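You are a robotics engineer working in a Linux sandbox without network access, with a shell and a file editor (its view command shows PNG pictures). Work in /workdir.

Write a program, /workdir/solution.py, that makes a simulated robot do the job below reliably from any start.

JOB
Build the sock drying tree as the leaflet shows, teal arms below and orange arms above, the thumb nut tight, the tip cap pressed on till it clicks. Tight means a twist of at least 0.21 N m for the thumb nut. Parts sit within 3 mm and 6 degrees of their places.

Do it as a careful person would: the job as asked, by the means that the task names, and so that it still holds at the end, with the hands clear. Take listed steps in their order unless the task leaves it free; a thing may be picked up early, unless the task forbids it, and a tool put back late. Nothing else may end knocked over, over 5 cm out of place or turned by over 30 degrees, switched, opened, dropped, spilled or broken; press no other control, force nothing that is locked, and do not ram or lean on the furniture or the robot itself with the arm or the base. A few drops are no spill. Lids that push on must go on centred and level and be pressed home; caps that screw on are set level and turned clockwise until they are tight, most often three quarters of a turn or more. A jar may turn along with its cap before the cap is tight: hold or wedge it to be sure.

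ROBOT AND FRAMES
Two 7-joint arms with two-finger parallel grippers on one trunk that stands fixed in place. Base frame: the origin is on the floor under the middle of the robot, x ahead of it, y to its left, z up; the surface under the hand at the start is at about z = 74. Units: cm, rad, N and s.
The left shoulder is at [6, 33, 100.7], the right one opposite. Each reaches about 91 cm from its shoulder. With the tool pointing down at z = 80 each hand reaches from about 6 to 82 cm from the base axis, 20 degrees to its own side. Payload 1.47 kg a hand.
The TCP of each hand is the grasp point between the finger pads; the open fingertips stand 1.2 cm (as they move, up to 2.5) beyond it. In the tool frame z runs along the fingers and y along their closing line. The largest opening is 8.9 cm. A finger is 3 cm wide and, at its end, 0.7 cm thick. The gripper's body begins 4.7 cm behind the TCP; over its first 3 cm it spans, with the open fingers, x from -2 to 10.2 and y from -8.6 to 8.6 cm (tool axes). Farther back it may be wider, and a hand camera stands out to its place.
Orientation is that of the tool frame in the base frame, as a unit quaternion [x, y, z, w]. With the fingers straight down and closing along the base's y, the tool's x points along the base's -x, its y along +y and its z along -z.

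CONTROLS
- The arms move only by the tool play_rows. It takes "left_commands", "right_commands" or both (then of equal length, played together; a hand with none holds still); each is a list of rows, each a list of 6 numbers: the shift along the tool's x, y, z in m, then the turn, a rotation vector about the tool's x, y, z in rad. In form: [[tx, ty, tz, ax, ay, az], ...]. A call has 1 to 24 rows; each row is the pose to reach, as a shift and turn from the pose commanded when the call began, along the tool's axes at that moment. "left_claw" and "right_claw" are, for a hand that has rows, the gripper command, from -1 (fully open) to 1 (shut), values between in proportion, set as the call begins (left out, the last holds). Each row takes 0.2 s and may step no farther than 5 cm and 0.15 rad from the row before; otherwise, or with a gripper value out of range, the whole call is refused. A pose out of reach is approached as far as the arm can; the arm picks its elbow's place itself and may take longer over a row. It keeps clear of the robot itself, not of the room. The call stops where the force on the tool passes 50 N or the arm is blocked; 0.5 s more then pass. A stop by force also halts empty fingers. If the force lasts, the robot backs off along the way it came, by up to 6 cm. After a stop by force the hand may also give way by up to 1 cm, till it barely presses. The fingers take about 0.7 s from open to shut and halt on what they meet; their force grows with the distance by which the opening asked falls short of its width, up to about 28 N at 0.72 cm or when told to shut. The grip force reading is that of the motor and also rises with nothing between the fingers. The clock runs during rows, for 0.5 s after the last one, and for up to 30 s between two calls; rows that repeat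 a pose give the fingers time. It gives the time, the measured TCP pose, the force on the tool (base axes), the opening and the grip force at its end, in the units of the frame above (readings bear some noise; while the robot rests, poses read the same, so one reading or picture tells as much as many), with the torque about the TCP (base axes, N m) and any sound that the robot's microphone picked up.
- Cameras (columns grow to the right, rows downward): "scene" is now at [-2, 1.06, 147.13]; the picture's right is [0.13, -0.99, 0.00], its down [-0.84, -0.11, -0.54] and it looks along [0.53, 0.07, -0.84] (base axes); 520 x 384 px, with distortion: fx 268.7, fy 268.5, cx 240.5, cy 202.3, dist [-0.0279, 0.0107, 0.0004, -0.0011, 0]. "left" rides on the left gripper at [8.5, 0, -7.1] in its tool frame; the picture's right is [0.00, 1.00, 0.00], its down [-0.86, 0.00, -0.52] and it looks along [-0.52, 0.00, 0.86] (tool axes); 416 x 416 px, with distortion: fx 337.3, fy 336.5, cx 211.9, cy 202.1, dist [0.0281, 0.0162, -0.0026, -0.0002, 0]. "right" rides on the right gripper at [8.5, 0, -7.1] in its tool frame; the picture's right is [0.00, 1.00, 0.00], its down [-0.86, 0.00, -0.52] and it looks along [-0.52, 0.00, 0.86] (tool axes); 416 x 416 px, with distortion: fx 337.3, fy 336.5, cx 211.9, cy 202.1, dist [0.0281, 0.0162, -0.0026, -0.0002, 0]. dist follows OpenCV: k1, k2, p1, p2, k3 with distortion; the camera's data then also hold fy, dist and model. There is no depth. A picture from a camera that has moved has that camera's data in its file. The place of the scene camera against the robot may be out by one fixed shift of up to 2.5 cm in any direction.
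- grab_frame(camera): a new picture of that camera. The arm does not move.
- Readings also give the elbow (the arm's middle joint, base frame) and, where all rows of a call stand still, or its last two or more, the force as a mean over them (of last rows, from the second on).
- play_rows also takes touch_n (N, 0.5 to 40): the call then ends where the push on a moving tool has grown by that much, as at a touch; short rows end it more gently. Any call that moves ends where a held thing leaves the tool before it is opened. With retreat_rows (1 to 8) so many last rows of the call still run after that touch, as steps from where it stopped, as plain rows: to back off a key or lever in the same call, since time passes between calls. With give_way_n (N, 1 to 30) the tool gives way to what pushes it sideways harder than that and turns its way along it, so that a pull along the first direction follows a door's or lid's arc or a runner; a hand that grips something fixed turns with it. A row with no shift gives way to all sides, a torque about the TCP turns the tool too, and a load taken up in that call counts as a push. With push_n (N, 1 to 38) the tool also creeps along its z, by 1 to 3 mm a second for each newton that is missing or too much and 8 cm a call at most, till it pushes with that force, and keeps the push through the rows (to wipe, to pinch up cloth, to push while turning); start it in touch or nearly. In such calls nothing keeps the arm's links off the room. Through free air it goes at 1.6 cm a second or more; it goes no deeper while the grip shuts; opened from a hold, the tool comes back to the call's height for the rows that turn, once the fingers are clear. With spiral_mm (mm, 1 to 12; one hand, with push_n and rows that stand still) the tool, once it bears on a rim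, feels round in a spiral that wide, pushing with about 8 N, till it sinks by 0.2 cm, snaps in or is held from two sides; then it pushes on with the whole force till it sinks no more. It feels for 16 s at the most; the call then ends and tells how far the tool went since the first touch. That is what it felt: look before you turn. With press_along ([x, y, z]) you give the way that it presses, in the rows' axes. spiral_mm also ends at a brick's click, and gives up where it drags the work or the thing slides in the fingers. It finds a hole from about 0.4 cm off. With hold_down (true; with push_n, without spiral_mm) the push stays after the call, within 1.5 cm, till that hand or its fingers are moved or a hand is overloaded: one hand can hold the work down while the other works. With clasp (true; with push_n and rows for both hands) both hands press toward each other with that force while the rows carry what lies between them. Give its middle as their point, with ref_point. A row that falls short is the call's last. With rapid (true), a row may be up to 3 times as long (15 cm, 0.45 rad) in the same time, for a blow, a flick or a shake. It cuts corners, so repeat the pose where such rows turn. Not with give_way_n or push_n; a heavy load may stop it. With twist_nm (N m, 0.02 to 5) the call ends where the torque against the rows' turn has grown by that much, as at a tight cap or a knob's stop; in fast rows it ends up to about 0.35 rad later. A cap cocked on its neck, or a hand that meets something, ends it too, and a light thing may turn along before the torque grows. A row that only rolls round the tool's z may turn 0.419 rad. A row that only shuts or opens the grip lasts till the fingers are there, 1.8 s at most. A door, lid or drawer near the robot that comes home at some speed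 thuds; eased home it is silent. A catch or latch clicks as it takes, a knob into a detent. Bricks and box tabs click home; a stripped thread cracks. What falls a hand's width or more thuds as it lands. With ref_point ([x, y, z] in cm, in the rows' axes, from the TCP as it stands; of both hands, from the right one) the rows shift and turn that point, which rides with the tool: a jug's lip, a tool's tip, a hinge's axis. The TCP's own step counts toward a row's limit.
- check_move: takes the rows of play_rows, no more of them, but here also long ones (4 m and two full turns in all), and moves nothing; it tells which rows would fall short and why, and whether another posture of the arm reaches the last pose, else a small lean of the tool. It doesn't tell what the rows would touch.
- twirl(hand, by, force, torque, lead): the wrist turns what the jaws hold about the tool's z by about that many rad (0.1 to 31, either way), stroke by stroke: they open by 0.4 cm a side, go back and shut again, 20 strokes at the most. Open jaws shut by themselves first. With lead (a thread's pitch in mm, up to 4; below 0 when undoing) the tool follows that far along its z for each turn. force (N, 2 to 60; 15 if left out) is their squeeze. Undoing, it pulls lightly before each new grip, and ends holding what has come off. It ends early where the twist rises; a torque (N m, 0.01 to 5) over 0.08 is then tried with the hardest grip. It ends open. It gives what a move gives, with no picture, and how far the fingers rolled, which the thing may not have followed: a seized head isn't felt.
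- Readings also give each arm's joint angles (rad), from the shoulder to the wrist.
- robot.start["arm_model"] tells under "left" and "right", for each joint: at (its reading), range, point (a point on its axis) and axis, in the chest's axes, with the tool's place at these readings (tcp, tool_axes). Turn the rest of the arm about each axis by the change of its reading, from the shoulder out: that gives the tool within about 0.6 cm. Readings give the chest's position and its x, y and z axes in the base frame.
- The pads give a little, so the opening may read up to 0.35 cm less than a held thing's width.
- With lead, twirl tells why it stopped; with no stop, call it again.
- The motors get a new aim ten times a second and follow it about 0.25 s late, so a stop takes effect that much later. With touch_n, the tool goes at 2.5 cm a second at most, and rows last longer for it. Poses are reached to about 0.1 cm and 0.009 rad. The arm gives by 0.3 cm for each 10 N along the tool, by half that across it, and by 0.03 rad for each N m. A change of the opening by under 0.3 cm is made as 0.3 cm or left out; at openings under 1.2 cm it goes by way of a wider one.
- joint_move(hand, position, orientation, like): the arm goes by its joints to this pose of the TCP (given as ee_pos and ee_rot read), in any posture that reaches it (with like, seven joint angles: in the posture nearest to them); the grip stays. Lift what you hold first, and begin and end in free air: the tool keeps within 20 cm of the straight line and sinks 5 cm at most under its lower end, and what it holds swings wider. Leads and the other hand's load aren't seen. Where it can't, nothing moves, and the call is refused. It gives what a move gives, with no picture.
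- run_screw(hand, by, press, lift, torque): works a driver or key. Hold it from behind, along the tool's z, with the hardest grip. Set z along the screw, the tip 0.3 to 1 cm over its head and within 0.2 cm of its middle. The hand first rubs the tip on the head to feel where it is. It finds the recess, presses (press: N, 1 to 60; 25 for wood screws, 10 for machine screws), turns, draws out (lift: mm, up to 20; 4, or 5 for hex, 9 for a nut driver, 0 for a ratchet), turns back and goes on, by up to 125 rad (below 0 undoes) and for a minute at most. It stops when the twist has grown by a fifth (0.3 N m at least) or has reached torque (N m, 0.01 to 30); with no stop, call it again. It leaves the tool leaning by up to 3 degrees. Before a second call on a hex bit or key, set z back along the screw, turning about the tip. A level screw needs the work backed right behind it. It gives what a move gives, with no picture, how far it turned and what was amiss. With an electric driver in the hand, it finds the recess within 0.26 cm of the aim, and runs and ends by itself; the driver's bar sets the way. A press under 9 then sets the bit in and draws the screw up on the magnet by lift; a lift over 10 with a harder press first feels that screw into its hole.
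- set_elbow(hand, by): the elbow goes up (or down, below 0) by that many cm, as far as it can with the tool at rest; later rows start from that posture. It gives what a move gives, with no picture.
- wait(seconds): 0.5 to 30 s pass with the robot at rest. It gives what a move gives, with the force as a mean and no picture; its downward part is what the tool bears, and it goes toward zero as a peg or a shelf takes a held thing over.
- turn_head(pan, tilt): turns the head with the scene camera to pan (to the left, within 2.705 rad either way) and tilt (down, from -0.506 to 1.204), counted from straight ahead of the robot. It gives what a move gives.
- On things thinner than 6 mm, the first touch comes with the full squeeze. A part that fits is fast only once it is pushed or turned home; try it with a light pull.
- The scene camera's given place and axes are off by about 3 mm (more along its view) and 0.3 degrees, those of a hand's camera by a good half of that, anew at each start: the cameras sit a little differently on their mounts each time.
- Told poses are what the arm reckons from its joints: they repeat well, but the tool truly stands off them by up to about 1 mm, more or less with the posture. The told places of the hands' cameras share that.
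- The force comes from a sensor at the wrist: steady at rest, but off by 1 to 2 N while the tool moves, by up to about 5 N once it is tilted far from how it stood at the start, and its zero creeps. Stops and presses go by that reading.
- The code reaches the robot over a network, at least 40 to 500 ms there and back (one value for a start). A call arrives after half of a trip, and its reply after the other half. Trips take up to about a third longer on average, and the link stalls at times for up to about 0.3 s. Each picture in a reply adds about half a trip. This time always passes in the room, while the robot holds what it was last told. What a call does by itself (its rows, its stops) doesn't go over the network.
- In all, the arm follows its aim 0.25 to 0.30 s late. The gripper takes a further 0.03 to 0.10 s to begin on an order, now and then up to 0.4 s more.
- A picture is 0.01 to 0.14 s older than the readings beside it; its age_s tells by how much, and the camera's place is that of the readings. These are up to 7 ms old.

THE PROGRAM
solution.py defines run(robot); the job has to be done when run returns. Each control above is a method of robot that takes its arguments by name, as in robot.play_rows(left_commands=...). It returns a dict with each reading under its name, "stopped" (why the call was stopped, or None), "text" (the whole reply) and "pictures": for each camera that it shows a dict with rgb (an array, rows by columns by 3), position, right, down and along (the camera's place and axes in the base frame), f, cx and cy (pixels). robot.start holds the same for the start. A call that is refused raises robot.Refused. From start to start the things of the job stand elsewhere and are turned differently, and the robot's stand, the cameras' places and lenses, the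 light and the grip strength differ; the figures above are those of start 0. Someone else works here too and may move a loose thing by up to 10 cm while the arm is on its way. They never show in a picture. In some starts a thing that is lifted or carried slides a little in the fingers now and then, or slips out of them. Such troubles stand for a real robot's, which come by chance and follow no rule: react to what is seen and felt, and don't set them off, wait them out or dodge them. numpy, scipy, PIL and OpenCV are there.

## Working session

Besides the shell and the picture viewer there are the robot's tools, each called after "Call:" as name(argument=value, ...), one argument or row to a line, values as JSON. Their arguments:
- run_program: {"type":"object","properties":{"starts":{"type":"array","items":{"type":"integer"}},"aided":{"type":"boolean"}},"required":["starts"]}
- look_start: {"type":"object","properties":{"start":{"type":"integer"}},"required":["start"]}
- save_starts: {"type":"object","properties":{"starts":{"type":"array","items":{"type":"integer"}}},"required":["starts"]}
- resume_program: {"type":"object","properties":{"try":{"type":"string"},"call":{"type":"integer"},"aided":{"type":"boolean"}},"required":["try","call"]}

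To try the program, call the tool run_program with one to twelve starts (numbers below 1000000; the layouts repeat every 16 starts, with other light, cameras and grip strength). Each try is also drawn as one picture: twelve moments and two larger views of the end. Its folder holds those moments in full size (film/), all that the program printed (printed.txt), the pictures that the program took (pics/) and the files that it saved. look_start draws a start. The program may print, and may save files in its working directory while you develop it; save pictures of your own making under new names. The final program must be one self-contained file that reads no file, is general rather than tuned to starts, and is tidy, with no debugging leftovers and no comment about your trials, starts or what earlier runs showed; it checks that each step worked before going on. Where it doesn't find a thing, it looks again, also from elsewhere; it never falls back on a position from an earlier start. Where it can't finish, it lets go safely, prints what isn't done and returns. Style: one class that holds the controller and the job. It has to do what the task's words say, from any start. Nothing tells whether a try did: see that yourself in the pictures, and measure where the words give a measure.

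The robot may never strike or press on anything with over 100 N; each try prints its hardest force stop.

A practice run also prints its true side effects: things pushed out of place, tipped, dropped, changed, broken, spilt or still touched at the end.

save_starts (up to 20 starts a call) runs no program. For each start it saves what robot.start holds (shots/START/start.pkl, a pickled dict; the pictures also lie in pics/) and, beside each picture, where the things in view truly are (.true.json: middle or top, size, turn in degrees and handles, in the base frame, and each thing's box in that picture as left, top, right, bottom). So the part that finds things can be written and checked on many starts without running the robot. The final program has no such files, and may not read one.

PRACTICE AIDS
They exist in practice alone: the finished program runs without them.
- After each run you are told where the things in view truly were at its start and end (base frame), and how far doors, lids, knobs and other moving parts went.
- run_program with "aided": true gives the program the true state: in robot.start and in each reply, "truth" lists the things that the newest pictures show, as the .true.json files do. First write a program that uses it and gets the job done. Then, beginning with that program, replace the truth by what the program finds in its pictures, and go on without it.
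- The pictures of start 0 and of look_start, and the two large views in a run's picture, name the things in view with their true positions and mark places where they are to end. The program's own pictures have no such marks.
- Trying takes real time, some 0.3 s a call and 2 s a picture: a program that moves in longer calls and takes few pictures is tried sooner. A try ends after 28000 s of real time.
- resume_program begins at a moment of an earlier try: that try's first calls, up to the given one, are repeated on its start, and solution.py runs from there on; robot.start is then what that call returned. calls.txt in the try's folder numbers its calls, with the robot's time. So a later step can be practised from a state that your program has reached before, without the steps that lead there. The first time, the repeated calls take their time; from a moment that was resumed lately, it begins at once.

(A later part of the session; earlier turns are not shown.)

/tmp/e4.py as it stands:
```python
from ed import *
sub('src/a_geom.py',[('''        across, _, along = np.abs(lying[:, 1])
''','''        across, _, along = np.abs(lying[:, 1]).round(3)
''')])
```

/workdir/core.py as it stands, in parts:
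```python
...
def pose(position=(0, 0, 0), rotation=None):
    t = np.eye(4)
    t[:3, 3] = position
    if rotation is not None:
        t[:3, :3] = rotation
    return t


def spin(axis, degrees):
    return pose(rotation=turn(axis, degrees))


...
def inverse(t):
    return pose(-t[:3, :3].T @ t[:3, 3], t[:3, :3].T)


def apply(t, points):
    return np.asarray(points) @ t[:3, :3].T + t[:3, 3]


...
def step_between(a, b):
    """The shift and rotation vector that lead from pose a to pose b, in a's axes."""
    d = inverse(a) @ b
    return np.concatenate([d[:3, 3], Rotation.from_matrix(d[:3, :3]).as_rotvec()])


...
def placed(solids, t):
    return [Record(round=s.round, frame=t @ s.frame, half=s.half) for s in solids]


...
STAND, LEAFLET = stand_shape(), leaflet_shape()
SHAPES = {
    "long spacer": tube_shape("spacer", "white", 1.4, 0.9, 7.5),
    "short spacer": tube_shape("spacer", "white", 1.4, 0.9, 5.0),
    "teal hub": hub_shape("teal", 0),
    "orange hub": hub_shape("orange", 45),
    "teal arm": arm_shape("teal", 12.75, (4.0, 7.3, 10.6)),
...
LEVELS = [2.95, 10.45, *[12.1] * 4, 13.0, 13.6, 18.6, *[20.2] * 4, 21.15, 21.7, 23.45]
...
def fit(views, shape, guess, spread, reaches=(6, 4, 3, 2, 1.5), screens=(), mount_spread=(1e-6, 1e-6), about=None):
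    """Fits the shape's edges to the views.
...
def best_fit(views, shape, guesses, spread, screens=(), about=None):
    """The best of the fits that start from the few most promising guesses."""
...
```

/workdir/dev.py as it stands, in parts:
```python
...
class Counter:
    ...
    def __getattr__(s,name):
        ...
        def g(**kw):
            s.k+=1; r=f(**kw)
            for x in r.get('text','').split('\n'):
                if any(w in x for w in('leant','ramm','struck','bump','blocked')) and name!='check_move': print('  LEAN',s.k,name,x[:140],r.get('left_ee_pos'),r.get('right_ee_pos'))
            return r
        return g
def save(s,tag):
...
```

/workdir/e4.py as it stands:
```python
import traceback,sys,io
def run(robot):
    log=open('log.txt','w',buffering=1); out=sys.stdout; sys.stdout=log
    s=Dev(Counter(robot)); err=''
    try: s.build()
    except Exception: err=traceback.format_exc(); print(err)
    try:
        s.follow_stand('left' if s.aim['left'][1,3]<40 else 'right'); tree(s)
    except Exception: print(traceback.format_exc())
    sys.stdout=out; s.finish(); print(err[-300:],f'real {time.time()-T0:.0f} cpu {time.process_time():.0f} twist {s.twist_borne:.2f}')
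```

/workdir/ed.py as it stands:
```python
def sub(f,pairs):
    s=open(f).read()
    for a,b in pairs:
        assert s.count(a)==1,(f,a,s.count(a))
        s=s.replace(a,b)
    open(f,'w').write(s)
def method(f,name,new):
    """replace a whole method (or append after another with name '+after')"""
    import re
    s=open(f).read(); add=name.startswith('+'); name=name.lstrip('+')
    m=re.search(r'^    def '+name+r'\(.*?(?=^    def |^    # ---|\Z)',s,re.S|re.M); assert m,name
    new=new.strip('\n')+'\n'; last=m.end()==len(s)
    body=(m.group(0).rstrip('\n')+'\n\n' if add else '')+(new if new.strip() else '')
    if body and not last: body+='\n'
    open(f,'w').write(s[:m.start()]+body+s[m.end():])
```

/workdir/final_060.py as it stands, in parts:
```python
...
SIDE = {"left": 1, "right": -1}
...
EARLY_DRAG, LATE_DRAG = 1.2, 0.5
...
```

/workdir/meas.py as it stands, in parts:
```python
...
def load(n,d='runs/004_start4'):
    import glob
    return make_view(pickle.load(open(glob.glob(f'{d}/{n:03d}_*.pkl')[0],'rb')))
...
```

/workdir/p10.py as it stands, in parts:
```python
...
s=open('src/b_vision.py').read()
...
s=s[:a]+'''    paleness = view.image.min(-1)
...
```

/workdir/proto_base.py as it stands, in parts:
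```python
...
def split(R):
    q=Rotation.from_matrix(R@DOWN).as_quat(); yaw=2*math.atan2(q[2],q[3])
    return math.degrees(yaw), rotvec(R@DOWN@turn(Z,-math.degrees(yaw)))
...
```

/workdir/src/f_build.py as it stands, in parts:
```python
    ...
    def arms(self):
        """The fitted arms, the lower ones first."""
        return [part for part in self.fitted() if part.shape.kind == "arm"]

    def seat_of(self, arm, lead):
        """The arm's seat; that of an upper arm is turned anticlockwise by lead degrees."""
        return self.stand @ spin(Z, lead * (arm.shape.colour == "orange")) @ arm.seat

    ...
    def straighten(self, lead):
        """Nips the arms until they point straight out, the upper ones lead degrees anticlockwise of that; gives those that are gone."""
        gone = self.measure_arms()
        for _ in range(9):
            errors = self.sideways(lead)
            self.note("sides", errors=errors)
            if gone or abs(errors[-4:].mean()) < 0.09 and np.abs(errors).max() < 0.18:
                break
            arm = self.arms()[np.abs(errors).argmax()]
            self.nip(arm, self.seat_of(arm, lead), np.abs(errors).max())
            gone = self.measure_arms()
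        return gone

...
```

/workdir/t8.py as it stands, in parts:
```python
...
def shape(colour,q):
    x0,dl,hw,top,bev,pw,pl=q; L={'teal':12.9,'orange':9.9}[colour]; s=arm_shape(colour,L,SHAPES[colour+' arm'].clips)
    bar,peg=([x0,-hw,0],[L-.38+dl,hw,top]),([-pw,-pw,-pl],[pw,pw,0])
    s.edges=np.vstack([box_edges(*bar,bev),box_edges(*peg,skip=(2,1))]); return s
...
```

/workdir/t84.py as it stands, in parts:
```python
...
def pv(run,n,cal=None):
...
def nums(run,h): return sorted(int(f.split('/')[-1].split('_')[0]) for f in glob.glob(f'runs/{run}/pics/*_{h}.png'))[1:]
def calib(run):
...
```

```bash
cd /workdir && cat > t100.py <<'EOF'
from t84 import *
import sys
run=sys.argv[1]; cal=calib(run); st=cal['stand']; print(st[:3,3])
ns=sorted(nums(run,'left')+nums(run,'right')); out=[]
scr=[s for nm,k in (('long spacer',0),('teal hub',1),('lock disc',6),('short spacer',7),('orange hub',8),('lock disc',13),('thumb nut',14)) for s in placed(SHAPES[nm].solids,st@pose(Z*(LEVELS[k]+SHAPES[nm].height/2)))]
for n in ns[-int(sys.argv[2]):]:
    v=pv(run,n,cal)
    r=fit([v],STAND,st,[0.2, 0.2, 0.03, 0.01, 0.01, 0.01], (9, 6, 4, 3, 2, 1.5),scr); res=[]
    base=r.pose if r.match>.55 and r.count>80 else st
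    for col,lv in (('teal',2),('orange',9)):
        sh=SHAPES[col+' arm']
        for k in range(4):
            seat=base@pose(Z*LEVELS[lv])@SHAPES[col+' hub'].sockets[k]@pose(-Z*.8)
            q=best_fit([v],sh,[seat@spin(Z,a) for a in (0,3,-3,6,-6)],[0.1,0.1,0.03,1,.5,3],scr)
            m=apply(inverse(seat)@q.pose,sh.solids[0].frame[:3,3])[1]
            res.append(f'{m:5.2f}({step_between(seat,q.pose)[5]*57.3:3.0f})' if q.match>.65 and q.count>50 else '    -     ')
    print(n,v.hand[0],v.frame[:3,3].round(0),(base[:2,3]-st[:2,3]).round(2),' '.join(res))
EOF
timeout 560 python3 t100.py 060_start165 34
```

```text
[49.69 -1.7  75.2 ]
700 r [ 40.   2. 128.] [-0.04  0.04]  0.07(  1)  0.05(  1) -0.03( -0) -0.04( -1)  0.03(  1)  0.06(  1)  0.06( -0)  0.07( -0)
703 r [ 54.   8. 128.] [0.   0.03]  0.10(  1) -0.01(  0) -0.08( -0)  0.03( -0)  0.05(  1)  0.04( -0)  0.03(  0)  0.06(  1)
714 r [ 40.   2. 128.] [-0.07  0.04]  0.07(  1)  0.05(  1) -0.02( -1) -0.04( -1)  0.37(  4)  0.45(  4)  0.48(  3)  0.44(  3)
717 r [ 54.   8. 128.] [-0.02  0.  ]  0.10(  1)  0.00(  0) -0.08( -0)  0.01( -0)  0.41(  4)  0.41(  3)  0.42(  3)  0.45(  4)
728 r [ 40.   2. 128.] [-0.09  0.03]  0.10(  1)  0.07(  1) -0.03( -0) -0.05( -1)  0.06(  1)  0.04(  1)  0.08( -0)  0.07(  0)
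731 r [ 53.   8. 128.] [-0.03  0.01]  0.11(  1) -0.01(  0) -0.08( -1)  0.04( -0)  0.08(  1) -0.00( -0)  0.04(  0)  0.11(  1)
744 r [ 40.   2. 128.] [-0.04  0.03]  0.07(  0)  0.07(  1) -0.03( -1) -0.04( -1)  0.22(  3)  0.29(  3)  0.26(  1)  0.22(  2)
747 r [ 53.   8. 127.] [-0.    0.03]  0.09(  1)  0.00(  0) -0.08( -0)  0.03( -0)  0.24(  3)  0.26(  2)  0.23(  2)  0.23(  3)
750 r [ 64. -14.  94.] [0. 0.]     -          -          -          -          -          -          -          -     
753 r [ 65. -32.  96.] [ 0.2  -0.24]     -          -          -          -          -          -          -          -     
757 r [ 68. -27.  89.] [0. 0.]     -          -          -          -          -          -          -          -     
763 r [ 58.  -2. 111.] [0. 0.]     -      -0.07( -1)     -          -       0.17(  1)     -          -       0.28(  3)
772 r [ 58.  -2. 109.] [0. 0.]     -          -          -          -          -          -          -       0.29(  3)
784 l [31. 19. 94.] [-0.06  0.1 ]     -          -      -0.46( -4)     -          -          -          -          -     
787 l [ 45.  10. 101.] [0. 0.]     -          -          -          -          -          -          -          -     
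790 l [31. -8. 98.] [-0.06  0.03]     -          -       0.11(  1)     -          -          -          -          -     
793 l [ 27.   2. 101.] [-0.13  0.03]     -       0.35(  4) -0.06( -1)     -          -          -          -          -     
797 l [30. -2. 88.] [0. 0.]     -          -          -          -          -          -          -          -     
804 l [ 59.   1. 110.] [-0.04 -0.1 ]     -          -          -       0.06(  1)     -       0.26(  1)  0.27(  3)     -     
860 l [ 58.  -4. 111.] [-0.07 -0.03]     -       0.18(  1)     -       0.00(  0)     -       0.02(  0)     -          -     
864 l [ 41.  -5. 123.] [-0.07 -0.04]  0.16(  1)  0.14(  1) -0.03( -0)  0.05(  0)  0.25(  4) -0.02(  0) -0.20( -3)  0.12(  1)
868 l [ 53. -10. 123.] [-0.09 -0.02]  0.16(  1)  0.16(  1) -0.04( -0)  0.01( -0)  0.28(  4) -0.02(  0) -0.24( -4)  0.12(  1)
882 r [ 40.   2. 128.] [-0.13  0.07]  0.11(  1)  0.08(  1) -0.01( -0)  0.01( -0)  0.18(  4) -0.02( -0)  0.09( -0)  0.08(  0)
885 r [ 53.   8. 128.] [-0.12  0.06]  0.08(  1)  0.11(  2) -0.00(  0)  0.02( -1)  0.20(  4)  0.04( -0)  0.05( -0)  0.06(  0)
913 r [ 40.   2. 128.] [-0.12  0.05]  0.07(  1)  0.09(  2)  0.00( -0)  0.02( -0)  0.16(  3)  0.01( -0)  0.08( -0)  0.04( -0)
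916 r [ 54.   8. 128.] [-0.13  0.05]  0.08(  1)  0.13(  2) -0.02(  0) -0.00( -1)  0.21(  4)  0.04( -0)  0.03( -1)  0.02(  0)
924 l [50. 14. 94.] [0. 0.]     -          -          -          -          -          -          -          -     
927 l [46. 30. 96.] [0. 0.]     -          -          -          -          -          -          -          -     
931 l [46. 16. 90.] [0. 0.]     -          -          -          -          -          -          -          -     
938 l [ 55.  -8. 112.] [-0.1  -0.04]  0.16(  1)  0.16(  2) -0.00(  0) -0.01( -0)  0.26(  4)     -       0.03(  0)     -     
946 l [ 55.  -8. 113.] [-0.1  -0.01]  0.15(  1)  0.17(  2)  0.01(  0)  0.01(  0)  0.25(  4)  0.05(  0)  0.05(  0)     -     
950 l [ 41.  -5. 123.] [-0.12 -0.06]  0.14(  1)  0.15(  2) -0.01(  0)  0.04(  0)  0.24(  4)  0.01( -0)  0.05( -0)  0.07(  0)
954 l [ 53. -10. 123.] [-0.1  -0.04]  0.18(  1)  0.19(  1) -0.02( -0) -0.02( -0)  0.30(  4)  0.01(  0)  0.01(  0)  0.07(  0)
965 l [ 57.  -6. 114.] [-0.13 -0.03]     -       0.18(  1)  0.02( -0)  0.01(  0)  0.25(  4)  0.04(  0)  0.06(  0)     -     
```

```bash
cd /workdir && cat t77.py; python3 - <<'EOF'
import glob,json
fs=sorted(glob.glob('runs/060_start169/pics/*.json'),key=lambda f:int(f.split('/')[-1].split('_')[0]))
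calls=[l.split() for l in open('runs/060_start169/calls.txt')]
g=[c for c in calls if c[3].startswith('grab')]
print(len(fs),len(g))
fs=fs[-len(g):]
print(' | '.join(f"{f.split('/')[-1][:5]} c{c[0]} {float(c[1]):.0f}s {[round(x) for x in json.load(open(f))['position']]}".replace(', ',',') for f,c in list(zip(fs,g))[20:]))
EOF
```

```text
from data import *
import sys
fs=sorted(glob.glob(f'runs/{sys.argv[1]}/pics/*.png'),key=lambda f:int(f.split('/')[-1].split('_')[0]))[int(sys.argv[2]):int(sys.argv[3])]
ims=[]
for f in fs:
    im=np.ascontiguousarray(cv2.resize(cv2.imread(f),(200,200),interpolation=cv2.INTER_AREA)[::-1,::-1]); im=(255*(im/255)**.75).astype(np.uint8)
    cv2.putText(im,f.split('/')[-1][:-7],(2,195),0,.6,(0,255,255),2); ims.append(im)
sheet(ims,W=2000)
154 151
087_r c73 80s [38,-16,111] | 091_r c76 113s [71,1,93] | 095_r c79 117s [74,-15,98] | 099_r c83 123s [65,-17,94] | 108_r c90 136s [56,9,117] | 119_r c99 155s [56,9,108] | 126_l c105 165s [64,28,94] | 130_l c108 169s [66,46,96] | 134_l c112 175s [66,36,89] | 141_l c118 185s [57,-1,112] | 152_l c127 206s [57,-1,106] | 155_l c130 211s [67,0,96] | 159_l c133 215s [69,17,98] | 164_l c138 226s [56,8,92] | 171_l c144 238s [54,26,92] | 183_r c154 254s [40,11,94] | 186_r c157 259s [42,-6,96] | 191_r c161 277s [41,5,90] | 197_r c167 286s [44,22,89] | 212_l c180 306s [39,23,97] | 215_l c183 310s [54,20,99] | 220_l c188 320s [51,36,92] | 231_r c198 340s [57,-18,110] | 235_l c201 348s [66,3,100] | 243_l c209 358s [66,3,99] | 248_l c213 366s [27,17,101] | 251_l c216 370s [43,22,99] | 256_l c221 382s [35,35,93] | 272_r c235 431s [36,-23,110] | 277_l c239 443s [50,-13,102] | 284_l c246 452s [50,-11,105] | 287_l c249 458s [41,30,96] | 290_l c252 462s [56,39,99] | 296_l c257 472s [40,46,88] | 305_r c266 488s [25,-2,114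] | 308_l c269 494s [50,19,97] | 317_l c277 504s [50,20,97] | 320_l c280 508s [53,44,95] | 324_l c284 517s [68,36,97] | 330_l c289 527s [66,53,87] | 341_r c300 553s [44,-18,110] | 345_l c303 561s [34,3,97] | 352_l c310 570s [33,3,97] | 355_l c313 573s [40,-1,120] | 358_l c316 576s [53,-7,120] | 364_r c322 586s [64,-9,94] | 368_r c325 591s [66,-27,97] | 372_r c329 596s [57,-30,90] | 379_r c336 609s [56,9,111] | 388_r c344 622s [56,9,106] | 394_l c350 631s [50,16,96] | 397_l c353 636s [52,33,98] | 400_l c356 639s [44,41,96] | 404_l c360 648s [39,24,98] | 408_l c364 653s [42,21,92] | 415_l c370 664s [57,-1,115] | 424_l c379 688s [57,-1,108] | 431_r c385 697s [66,-17,94] | 434_r c388 702s [68,-34,96] | 438_r c392 707s [56,-35,89] | 445_r c399 721s [56,9,112] | 455_r c408 743s [56,9,107] | 458_r c411 749s [29,-20,97] | 461_r c414 753s [45,-13,99] | 465_r c418 758s [42,-12,92] | 476_l c428 781s [30,14,118] | 480_r c432 793s [51,5,108] | 487_r c439 802s [51,4,108] | 491_r c443 808s [23,-14,101] | 494_r c446 812s [40,-13,99] | 498_r c450 818s [37,-9,89] | 508_l c459 836s [52,25,122] | 511_r c462 844s [47,6,105] | 518_r c469 853s [46,7,105] | 522_r c473 857s [48,13,111] | 525_r c476 861s [51,-16,96] | 528_r c479 865s [56,-32,99] | 533_r c483 872s [58,-30,92] | 543_l c493 890s [61,22,118] | 546_r c496 897s [52,1,108] | 553_r c503 906s [52,1,108] | 558_r c508 914s [39,22,111] | 562_r c511 920s [60,-27,95] | 565_r c514 924s [69,-42,97] | 569_r c518 929s [68,-39,90] | 580_l c529 955s [38,22,118] | 584_r c533 966s [60,13,108] | 592_r c540 975s [60,13,108] | 596_r c544 981s [41,6,123] | 600_r c548 986s [53,12,123] | 614_l c562 1014s [40,0,128] | 617_l c565 1018s [53,-7,128] | 621_l c568 1025s [64,16,94] | 624_l c571 1029s [66,33,96] | 628_l c575 1040s [68,28,90] | 634_l c581 1051s [58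,3,111] | 642_l c589 1062s [58,3,109] | 645_l c592 1067s [38,29,94] | 649_l c596 1074s [45,16,93] | 656_l c602 1090s [30,12,90] | 663_l c609 1104s [57,-1,112] | 721_l c665 1226s [58,3,111] | 725_l c669 1233s [40,0,128] | 728_l c672 1236s [53,-7,128] | 741_l c684 1262s [40,0,128] | 744_l c687 1266s [53,-7,128] | 793_l c735 1338s [40,-1,128] | 796_l c738 1342s [53,-7,128] | 821_l c763 1393s [40,-1,128] | 824_l c766 1397s [53,-7,128] | 836_l c777 1417s [40,-1,128] | 839_l c780 1421s [54,-7,128] | 863_l c804 1467s [40,-1,128] | 866_l c807 1471s [54,-7,128] | 878_l c818 1490s [40,-1,128] | 881_l c821 1494s [53,-7,128] | 911_l c851 1548s [40,0,128] | 914_l c854 1552s [53,-7,128] | 928_r c867 1574s [36,-23,94] | 931_r c870 1577s [49,-18,102] | 935_r c874 1588s [48,-16,90] | 939_r c878 1593s [42,-24,94] | 942_r c881 1595s [49,-18,102] | 945_r c884 1605s [49,-5,92] | 948_r c887 1610s [52,-17,94] | 952_r c891 1619s [45,-23,90] | 959_r c898 1633s [57,7,112] | 968_r c906 1644s [57,7,113] | 972_r c910 1650s [41,6,123] | 976_r c914 1655s [53,12,123] | 987_r c925 1675s [57,7,114]
```

```bash
cd /workdir && timeout 560 python3 t100.py 060_start169 29 | head -17; sed -n 609,740p runs/060_start169/calls.txt | awk 'NR>1{printf "%s:%.1f%s ", $1,$2-p,substr($4,1,1)} {p=$2}'; python3 t77.py 060_start169 124 154; ls v | tail -3; grep -n "def sheet" -A10 data.py
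```

```text
[49.78  3.19 75.22]
725 l [ 40.  -1. 128.] [ 0.02 -0.09] -0.14( -0) -0.03( -0)  0.09(  1) -0.00( -0) -0.02(  0) -0.07( -1) -0.20( -3)  0.04(  1)
728 l [ 53.  -7. 128.] [ 0.05 -0.09] -0.12( -1) -0.01(  0)  0.09(  1) -0.04( -0)  0.01(  0) -0.05( -1) -0.22( -3)  0.03(  0)
741 l [ 40.  -0. 128.] [ 0.02 -0.08] -0.06(  0)  0.03(  0)  0.17(  1)  0.08(  1)  0.06(  1) -0.01( -0)  0.12(  0)  0.11(  1)
744 l [ 54.  -7. 128.] [ 0.04 -0.12] -0.05( -0)  0.05(  1)  0.17(  1)  0.04(  0)  0.07(  1)  0.01(  0)  0.10(  1)  0.10(  1)
793 l [ 40.  -1. 128.] [-0.   -0.08] -0.06(  0) -0.00( -0)  0.09(  1)  0.01(  0) -0.20( -2) -0.38( -5)  0.13(  1)  0.11(  2)
796 l [ 54.  -7. 128.] [ 0.05 -0.11] -0.04( -0)  0.03(  1)  0.09(  1) -0.02( -0) -0.18( -2) -0.36( -4)  0.10(  1)  0.10(  2)
821 l [ 40.  -1. 128.] [-0.02 -0.11] -0.04(  0)  0.04(  0)  0.13(  1)  0.05(  0) -0.05( -0) -0.27( -3)  0.19(  2)  0.30(  4)
824 l [ 54.  -7. 128.] [ 0.05 -0.14] -0.04( -0)  0.05(  1)  0.14(  1)  0.02(  0) -0.03( -1) -0.25( -3)  0.16(  2)  0.27(  3)
836 l [ 40.  -1. 128.] [-0.01 -0.11] -0.04(  0)  0.05(  0)  0.13(  1)  0.04(  0)  0.06(  0)  0.26(  2)  0.21(  2)  0.34(  4)
839 l [ 54.  -7. 128.] [ 0.05 -0.11] -0.04( -0)  0.04(  1)  0.15(  1)  0.02(  0)  0.06( -0)  0.26(  2)  0.20(  2)  0.32(  3)
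863 l [ 40.  -1. 128.] [-0.01 -0.08] -0.08( -0)  0.03(  0)  0.14(  1)  0.04(  0) -0.03( -0)  0.17(  1)  0.12(  1)  0.28(  3)
866 l [ 54.  -7. 128.] [ 0.03 -0.13] -0.07( -1)  0.05(  1)  0.15(  1) -0.00( -0) -0.01( -1)  0.18(  1)  0.11(  1)  0.25(  3)
878 l [ 40.  -1. 128.] [ 0.   -0.12] -0.08( -0)  0.03(  0)  0.14(  1)  0.02(  0) -0.06( -1)  0.13(  1)  0.09(  0)  0.12(  1)
881 l [ 54.  -7. 128.] [ 0.04 -0.13] -0.07( -1)  0.05(  1)  0.14(  1) -0.01( -0) -0.04( -1)  0.14(  1)  0.07(  1)  0.11(  1)
911 l [ 40.  -1. 128.] [-0.01 -0.11] -0.07( -0)  0.00( -0)  0.10(  1)  0.01(  0) -0.12( -1)  0.07(  0)  0.06(  0)  0.07(  1)
914 l [ 53.  -7. 128.] [ 0.04 -0.11] -0.06( -1)  0.03(  1)  0.10(  1) -0.01( -0) -0.11( -2)  0.07(  0)  0.05(  0)  0.06(  1)
610:1.2p 611:0.8p 612:2.6p 613:6.0p 614:0.8p 615:1.4p 616:1.0p 617:0.3c 618:1.0p 619:0.8p 620:0.9p 621:1.8p 622:1.7c 623:5.0p 624:1.9p 625:2.7p 626:1.8p 627:2.1p 628:1.5p 629:5.0p 630:1.4p 631:3.3p 632:1.4p 633:4.4p 634:1.6p 635:3.3p 636:1.4p 637:3.2p 638:1.4p 639:3.3p 640:1.4p 641:3.6p 642:1.4p 643:3.3p 644:1.7p 645:4.0p 646:1.5p 647:3.4p 648:1.6p 649:3.3p 650:1.4p 651:3.2p 652:1.7p 653:4.4p 654:1.4p 655:3.2p 656:1.6p 657:2.3p 658:1.4p 659:1.0p 660:1.3p 661:1.6p 662:0.2c 663:5.0p 664:1.6p 665:0.1g 666:0.5c 667:5.0p 668:1.1p 669:0.1g 670:0.2c 671:3.4p 672:0.1g 673:4.4p 674:0.1c 675:4.3p 676:2.8p 677:1.6p 678:1.6p 679:1.1p 680:1.6p 681:0.1c 682:5.2p 683:2.6p 684:0.1g 685:0.2c 686:3.4p 687:0.1g 688:4.4p 689:0.1c 690:2.1p 691:0.9p 692:1.3p 693:1.6c 694:5.1p 695:2.6p 696:2.7p 697:1.8p 698:1.4p 699:1.4p 700:2.0p 701:1.4p 702:1.8p 703:0.8p 704:0.8p 705:0.9p 706:0.8p 707:0.8p 708:0.9p 709:0.8p 710:0.8p 711:0.9p 712:0.8p 713:0.8p 714:0.8p 715:0.8p 716:1.1p 717:0.8p 718:1.4p 719:1.0p 720:1.5p 721:1.0p 722:1.6p 723:1.7p 724:0.8p 725:1.4p 726:1.2p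 727:1.3p 728:2.4p 729:0.2c 730:5.0p 731:1.7p 732:0.1c 733:5.1p 734:2.0p 735:0.1g 736:0.2c 737:3.4p 738:0.1g 739:4.4p 740:0.1c sc1.png
sc2.png
sc3.png
13:def sheet(ims,f='v/a.png',W=1600):
14-    rows=[];cur=[];w=0
15-    for i in ims:
16-        if w+i.shape[1]>W and cur: rows.append(cur);cur=[];w=0
17-        cur.append(i);w+=i.shape[1]
18-    rows.append(cur); out=[]
19-    for r in rows:
20-        H=max(i.shape[0] for i in r); out.append(np.hstack([np.pad(i,((0,H-i.shape[0]),(0,0),(0,0))) for i in r]))
21-    W=max(a.shape[1] for a in out)
22-    cv2.imwrite(f,np.vstack([np.pad(a,((0,0),(0,W-a.shape[1]),(0,0))) for a in out]))
23-def overlay(view,items,sc=3,pad=15,crop=True,gamma=.75):
```

```bash
cd /workdir && sed -n 83,610p runs/060_start169/calls.txt | awk 'NR>1{ if (substr($4,1,1)=="g") printf "\n[%s] ", $1; else printf "%.1f%s ", $2-p,substr($4,1,1)} {p=$2}' | awk 'NF>5' | paste -sd' ' | fold -w 4000
```

```text
2.8p 1.6p 1.7p 0.1c 5.1p 1.2p  [90] 1.1p 0.8p 4.4p 5.0p 3.5p 1.4p 1.2p 1.6p  [99] 0.6c 4.0p 1.5j 0.1c 3.0p  [112] 2.8p 1.6p 1.7p 0.2c 4.2p  [118] 1.0p 0.8p 4.4p 9.1p 1.1p 1.4p 1.2p 1.4p  [138] 2.8p 1.7p 1.6p 0.8c 5.1p  [144] 0.9p 2.1p 2.2p 1.4p 1.3p 0.1c 3.9p 0.1c 4.3p  [161] 3.0p 1.6p 1.6p 1.2c 2.0p  [167] 0.9p 2.1p 2.3p 1.4p 1.0p 0.3c 5.0p 1.7p 1.0j 1.6p 0.2c 2.7p  [188] 3.0p 1.4p 1.7p 0.1c 3.5p 1.6p 0.3c 5.0p 2.9p  [201] 1.1p 0.8p 2.2p 1.5p 1.4p 1.0p 1.8p  [221] 2.9p 1.7p 1.6p 0.5c 1.9j 0.5c 5.0p 5.2p 1.5p 17.7c 5.0p 5.1p 1.0p  [239] 1.0p 2.4p 1.2p 1.4p 1.5p 1.8p  [257] 3.0p 1.6p 1.7p 0.1c 3.0p 0.3c 5.2p 1.1p  [269] 0.9p 0.8p 2.2p 1.5p 1.4p 1.2p 1.8p  [289] 2.8p 1.6p 1.7p 0.3c 5.0p 5.1p 1.6p 0.2c 5.1p 2.7p  [303] 1.0p 2.2p 1.2p 1.4p 1.1p 1.8p  [316] 1.4c 3.6p 1.1j 0.3c 3.6p  [329] 3.0p 1.4p 1.7p 0.1c 5.1p 1.4p  [336] 1.0p 0.8p 4.2p 2.8p 1.4p 1.3p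 1.6p  [344] 0.5c 4.4p 1.2j 0.2c 2.6p  [364] 3.0p 1.4p 1.6p 0.2c 4.4p  [370] 1.1p 0.8p 4.5p 12.7p 0.8p 1.4p 1.3p 1.6p  [379] 0.5c 3.6p 1.1j 0.1c 3.5p  [392] 3.0p 1.4p 1.8p 0.2c 5.1p 2.2p  [399] 1.0p 0.8p 4.3p 10.9p 0.8p 1.4p 1.1p 1.4p  [418] 3.0p 1.4p 1.7p 0.1c 3.1p 2.4c 5.1p 5.2p 1.0p  [432] 1.0p 2.2p 1.4p 1.4p 1.0p 1.9p  [450] 3.0p 1.6p 1.6p 0.1c 3.5p 0.4c 5.1p 2.7p  [462] 0.9p 2.4p 1.5p 1.4p 1.0p 1.8p  [483] 3.0p 1.4p 1.7p 0.2c 5.1p 0.9p 0.1c 5.1p 1.5p  [496] 1.1p 2.4p 1.2p 1.4p 1.1p 1.6p  [518] 2.9p 1.7p 1.6p 0.2c 5.1p 1.0p 1.6c 5.1p 5.0p 0.9p  [533] 1.2p 2.4p 1.2p 1.5p 1.0p 1.6p  [548] 3.1c 4.2p 1.6j 2.0p 0.2c 3.2p 2.7p 1.6p 1.6p 1.1p 1.8p 0.1c 4.7p  [575] 3.0p 1.7p 1.6p 0.2c 4.3p  [581] 1.0p 0.8p 3.9p 0.8p 1.4p 1.3p 1.4p  [596] 3.2p 1.2c 5.1p 5.1p 1.4p  [602] 2.7p 1.5p 1.6p 0.4c 5.1p 3.0p 
```

View /workdir/v/a.png

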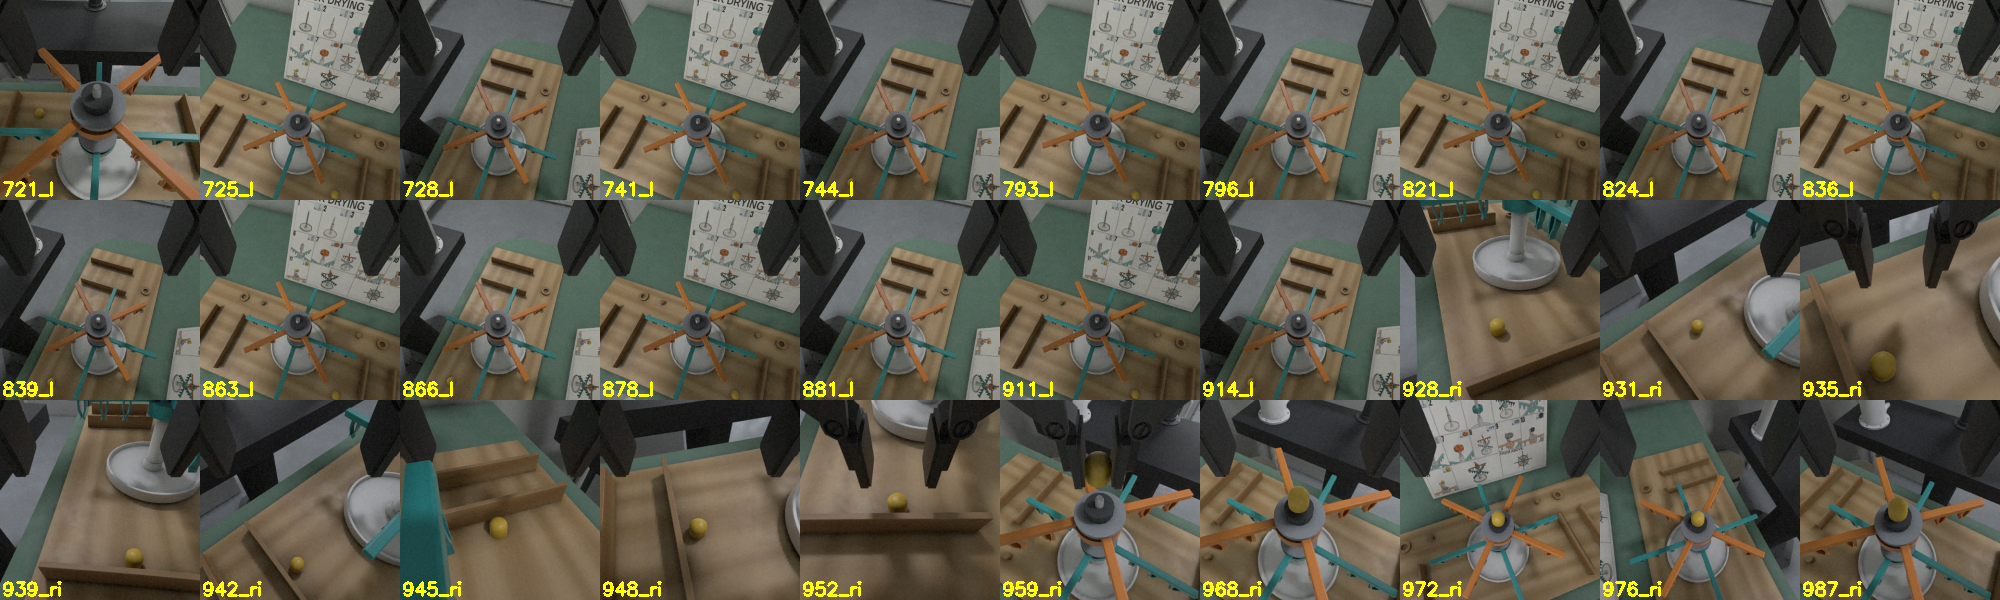

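```bash
cd /workdir && sed -n 738,852p runs/060_start169/calls.txt | awk 'NR>1{ if (substr($4,1,1)=="g") printf "\n[%s] ", $1; else printf "%.1f%s ", $2-p,substr($4,1,1)} {p=$2}'; echo; diff -r src src_bak14 && echo same; cmp solution.py final_060.py && echo final_060; grep -n "sideways\|straighten" src/*.py | cut -c1-170
```

```text
4.4p 0.1c 2.1p 0.8p 0.8p 1.2p 1.4c 5.1p 1.7p 2.7p 1.9p 0.8p 1.4p 4.8p 1.8p 1.1p 1.2p 1.6p 0.2c 5.0p 1.7p 0.1c 5.1p 3.8p 
[763] 0.3c 3.4p 
[766] 4.7p 0.1c 2.5p 2.6p 1.6p 1.5p 1.0p 1.6p 0.2c 4.3p 
[777] 0.2c 3.4p 
[780] 4.3p 0.2c 2.0p 0.8p 1.2p 1.5c 5.2p 1.9p 2.8p 1.8p 2.0p 1.7p 1.7p 1.4p 1.0p 1.2p 1.6p 0.2c 5.2p 1.6p 0.1c 5.1p 1.6p 
[804] 0.2c 3.5p 
[807] 4.2p 0.1c 2.1p 2.6p 1.6p 1.6p 1.1p 1.6p 0.2c 4.2p 
[818] 0.2c 3.4p 
[821] 4.2p 0.2c 2.0p 0.9p 1.2p 1.5c 5.1p 1.8p 2.9p 1.8p 1.4p 1.6p 4.4p 1.4p 1.6p 0.8p 0.9p 0.8p 0.8p 1.4p 1.1p 1.2p 1.6p 0.2c 5.0p 1.6p 0.2c 5.0p 1.7p 
[851] 0.2c 
same
final_060
src/f_build.py:118:    def sideways(self, lead=0.0):
src/f_build.py:128:        hand, arms, before, gone = self.hands_by_nearness()[0], self.arms(), self.sideways(), []
src/f_build.py:147:            turned = math.degrees(np.median((self.sideways() - before)[:4]) / radius)
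src/f_build.py:150:            self.note("foot", turned=turned, heading=heading_of(self.stand), sides=self.sideways())
src/f_build.py:153:    def straighten(self, lead):
src/f_build.py:157:            errors = self.sideways(lead)
src/f_build.py:305:        self.straighten(LATE_DRAG)
src/f_build.py:312:            if np.abs(self.sideways()).max() > limit:
src/f_build.py:313:                self.note("true up", sides=self.sideways())
src/f_build.py:315:                self.straighten(EARLY_DRAG + LATE_DRAG)
src/f_build.py:411:            gone = self.straighten(EARLY_DRAG + LATE_DRAG)
```

```bash
cd /workdir && grep -rhoi "PLAY failed.\{0,140\}" runs/*/log.txt runs/*/printed.txt | grep -v " short " | cut -c1-170 | sed 's/[0-9.]\+/N/g' | sort | uniq -c | sort -rn | head -8; grep -rho "why=.\{0,70\}" runs/058*/log.txt | sed 's/[0-9.]\+/N/g' | cut -c1-60| sort | uniq -c | sort -rn | head
```

```text
     11 PLAY failed right N stopped in row N (right hand): the held thing left the tool; the commanded pose is now the measured one [ N -N  N] ga
     10 PLAY failed left N stopped in row N (left hand): the held thing left the tool; the commanded pose is now the measured one [N N N] gap N
      9 PLAY failed right N stopped in row N (right hand): the arm was blocked (forearm on something outside); the commanded pose is now the measured one [ N
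      8 PLAY failed right N stopped in row N (right hand): the arm was blocked; the commanded pose is now the measured one [ N -N N] gap N
      6 PLAY failed left N stopped in row N (left hand): the held thing left the tool; the commanded pose is now the measured one [N  N N] gap N
      5 PLAY failed right N stopped in row N (right hand): the arm was blocked (forearm on something outside); the commanded pose is now the measured one [ 
      4 PLAY failed right N stopped in row N (right hand): the held thing left the tool; the commanded pose is now the measured one [ N -N  N] g
      3 PLAY failed right N stopped in row N (right hand): the held thing left the tool; the commanded pose is now the measured one [N -N N] gap N
     90 why=None
     18 why=ght hand): it sank and bears again, or is held from two 
      8 why=ght hand): the torque grew by the amount asked; the comm
      8 why=ft hand): the torque grew by the amount asked; the comma
      8 why=ft hand): it sank and bears again, or is held from two s
      4 why=None at=[N N N]
      2 why=ft hand): the held thing left the tool; the commanded po
      2 why=eft hand): the held thing left the tool; the commanded p
      2 why=None at=[N -N N]
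      1 why=ight hand): the held thing left the tool; the commanded 
```

```bash
cd /workdir && cat > p14.py <<'EOF'
from ed import *
method('src/f_build.py','sideways','''
    def sideways(self, lead=0.0):
        """How far the middle of each fitted arm lies to the left of its seat, judged by its tip, where that shows nearly twice as large."""
        return np.array([0.55 * apply(inverse(self.seat_of(arm, lead)) @ arm.pose, X * arm.shape.length)[1] for arm in self.arms()])
''')
sub('src/f_build.py',[
("def straighten(self, lead):","def straighten(self, lead, limit=0.2):"),
("""        for _ in range(9):
            errors""","""        for attempt in range(9):
            errors"""),
("np.abs(errors).max() < 0.18:","np.abs(errors).max() < limit + 0.01 * attempt:"),
("self.straighten(LATE_DRAG)","self.straighten(LATE_DRAG, 0.15)"),
])
sub('dev.py',[("""            return r
        return g""","""            why=r.get('stopped') or ''
            big=max(np.linalg.norm(r.get(h+'_contact_force') or [0]) for h in SIDE)
            if name!='check_move' and (big>24 or why and not any(w in why for w in('sank','torque grew','left the tool'))): print('  STOP',s.k,name,why[:110],[k for k in kw if 'commands' not in k],*[r.get(h+x) for h in SIDE for x in('_ee_pos','_contact_force')])
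            return r
        return g""")])
EOF
python3 p14.py && python3 mk.py e4.py && sed -n 150,166p src/f_build.py
```

```text
            self.note("foot", turned=turned, heading=heading_of(self.stand), sides=self.sideways())
        return gone

    def straighten(self, lead, limit=0.2):
        """Nips the arms until they point straight out, the upper ones lead degrees anticlockwise of that; gives those that are gone."""
        gone = self.measure_arms()
        for attempt in range(9):
            errors = self.sideways(lead)
            self.note("sides", errors=errors)
            if gone or abs(errors[-4:].mean()) < 0.09 and np.abs(errors).max() < limit + 0.01 * attempt:
                break
            arm = self.arms()[np.abs(errors).argmax()]
            self.nip(arm, self.seat_of(arm, lead), np.abs(errors).max())
            gone = self.measure_arms()
        return gone

    def nip(self, arm, seat, error):
```

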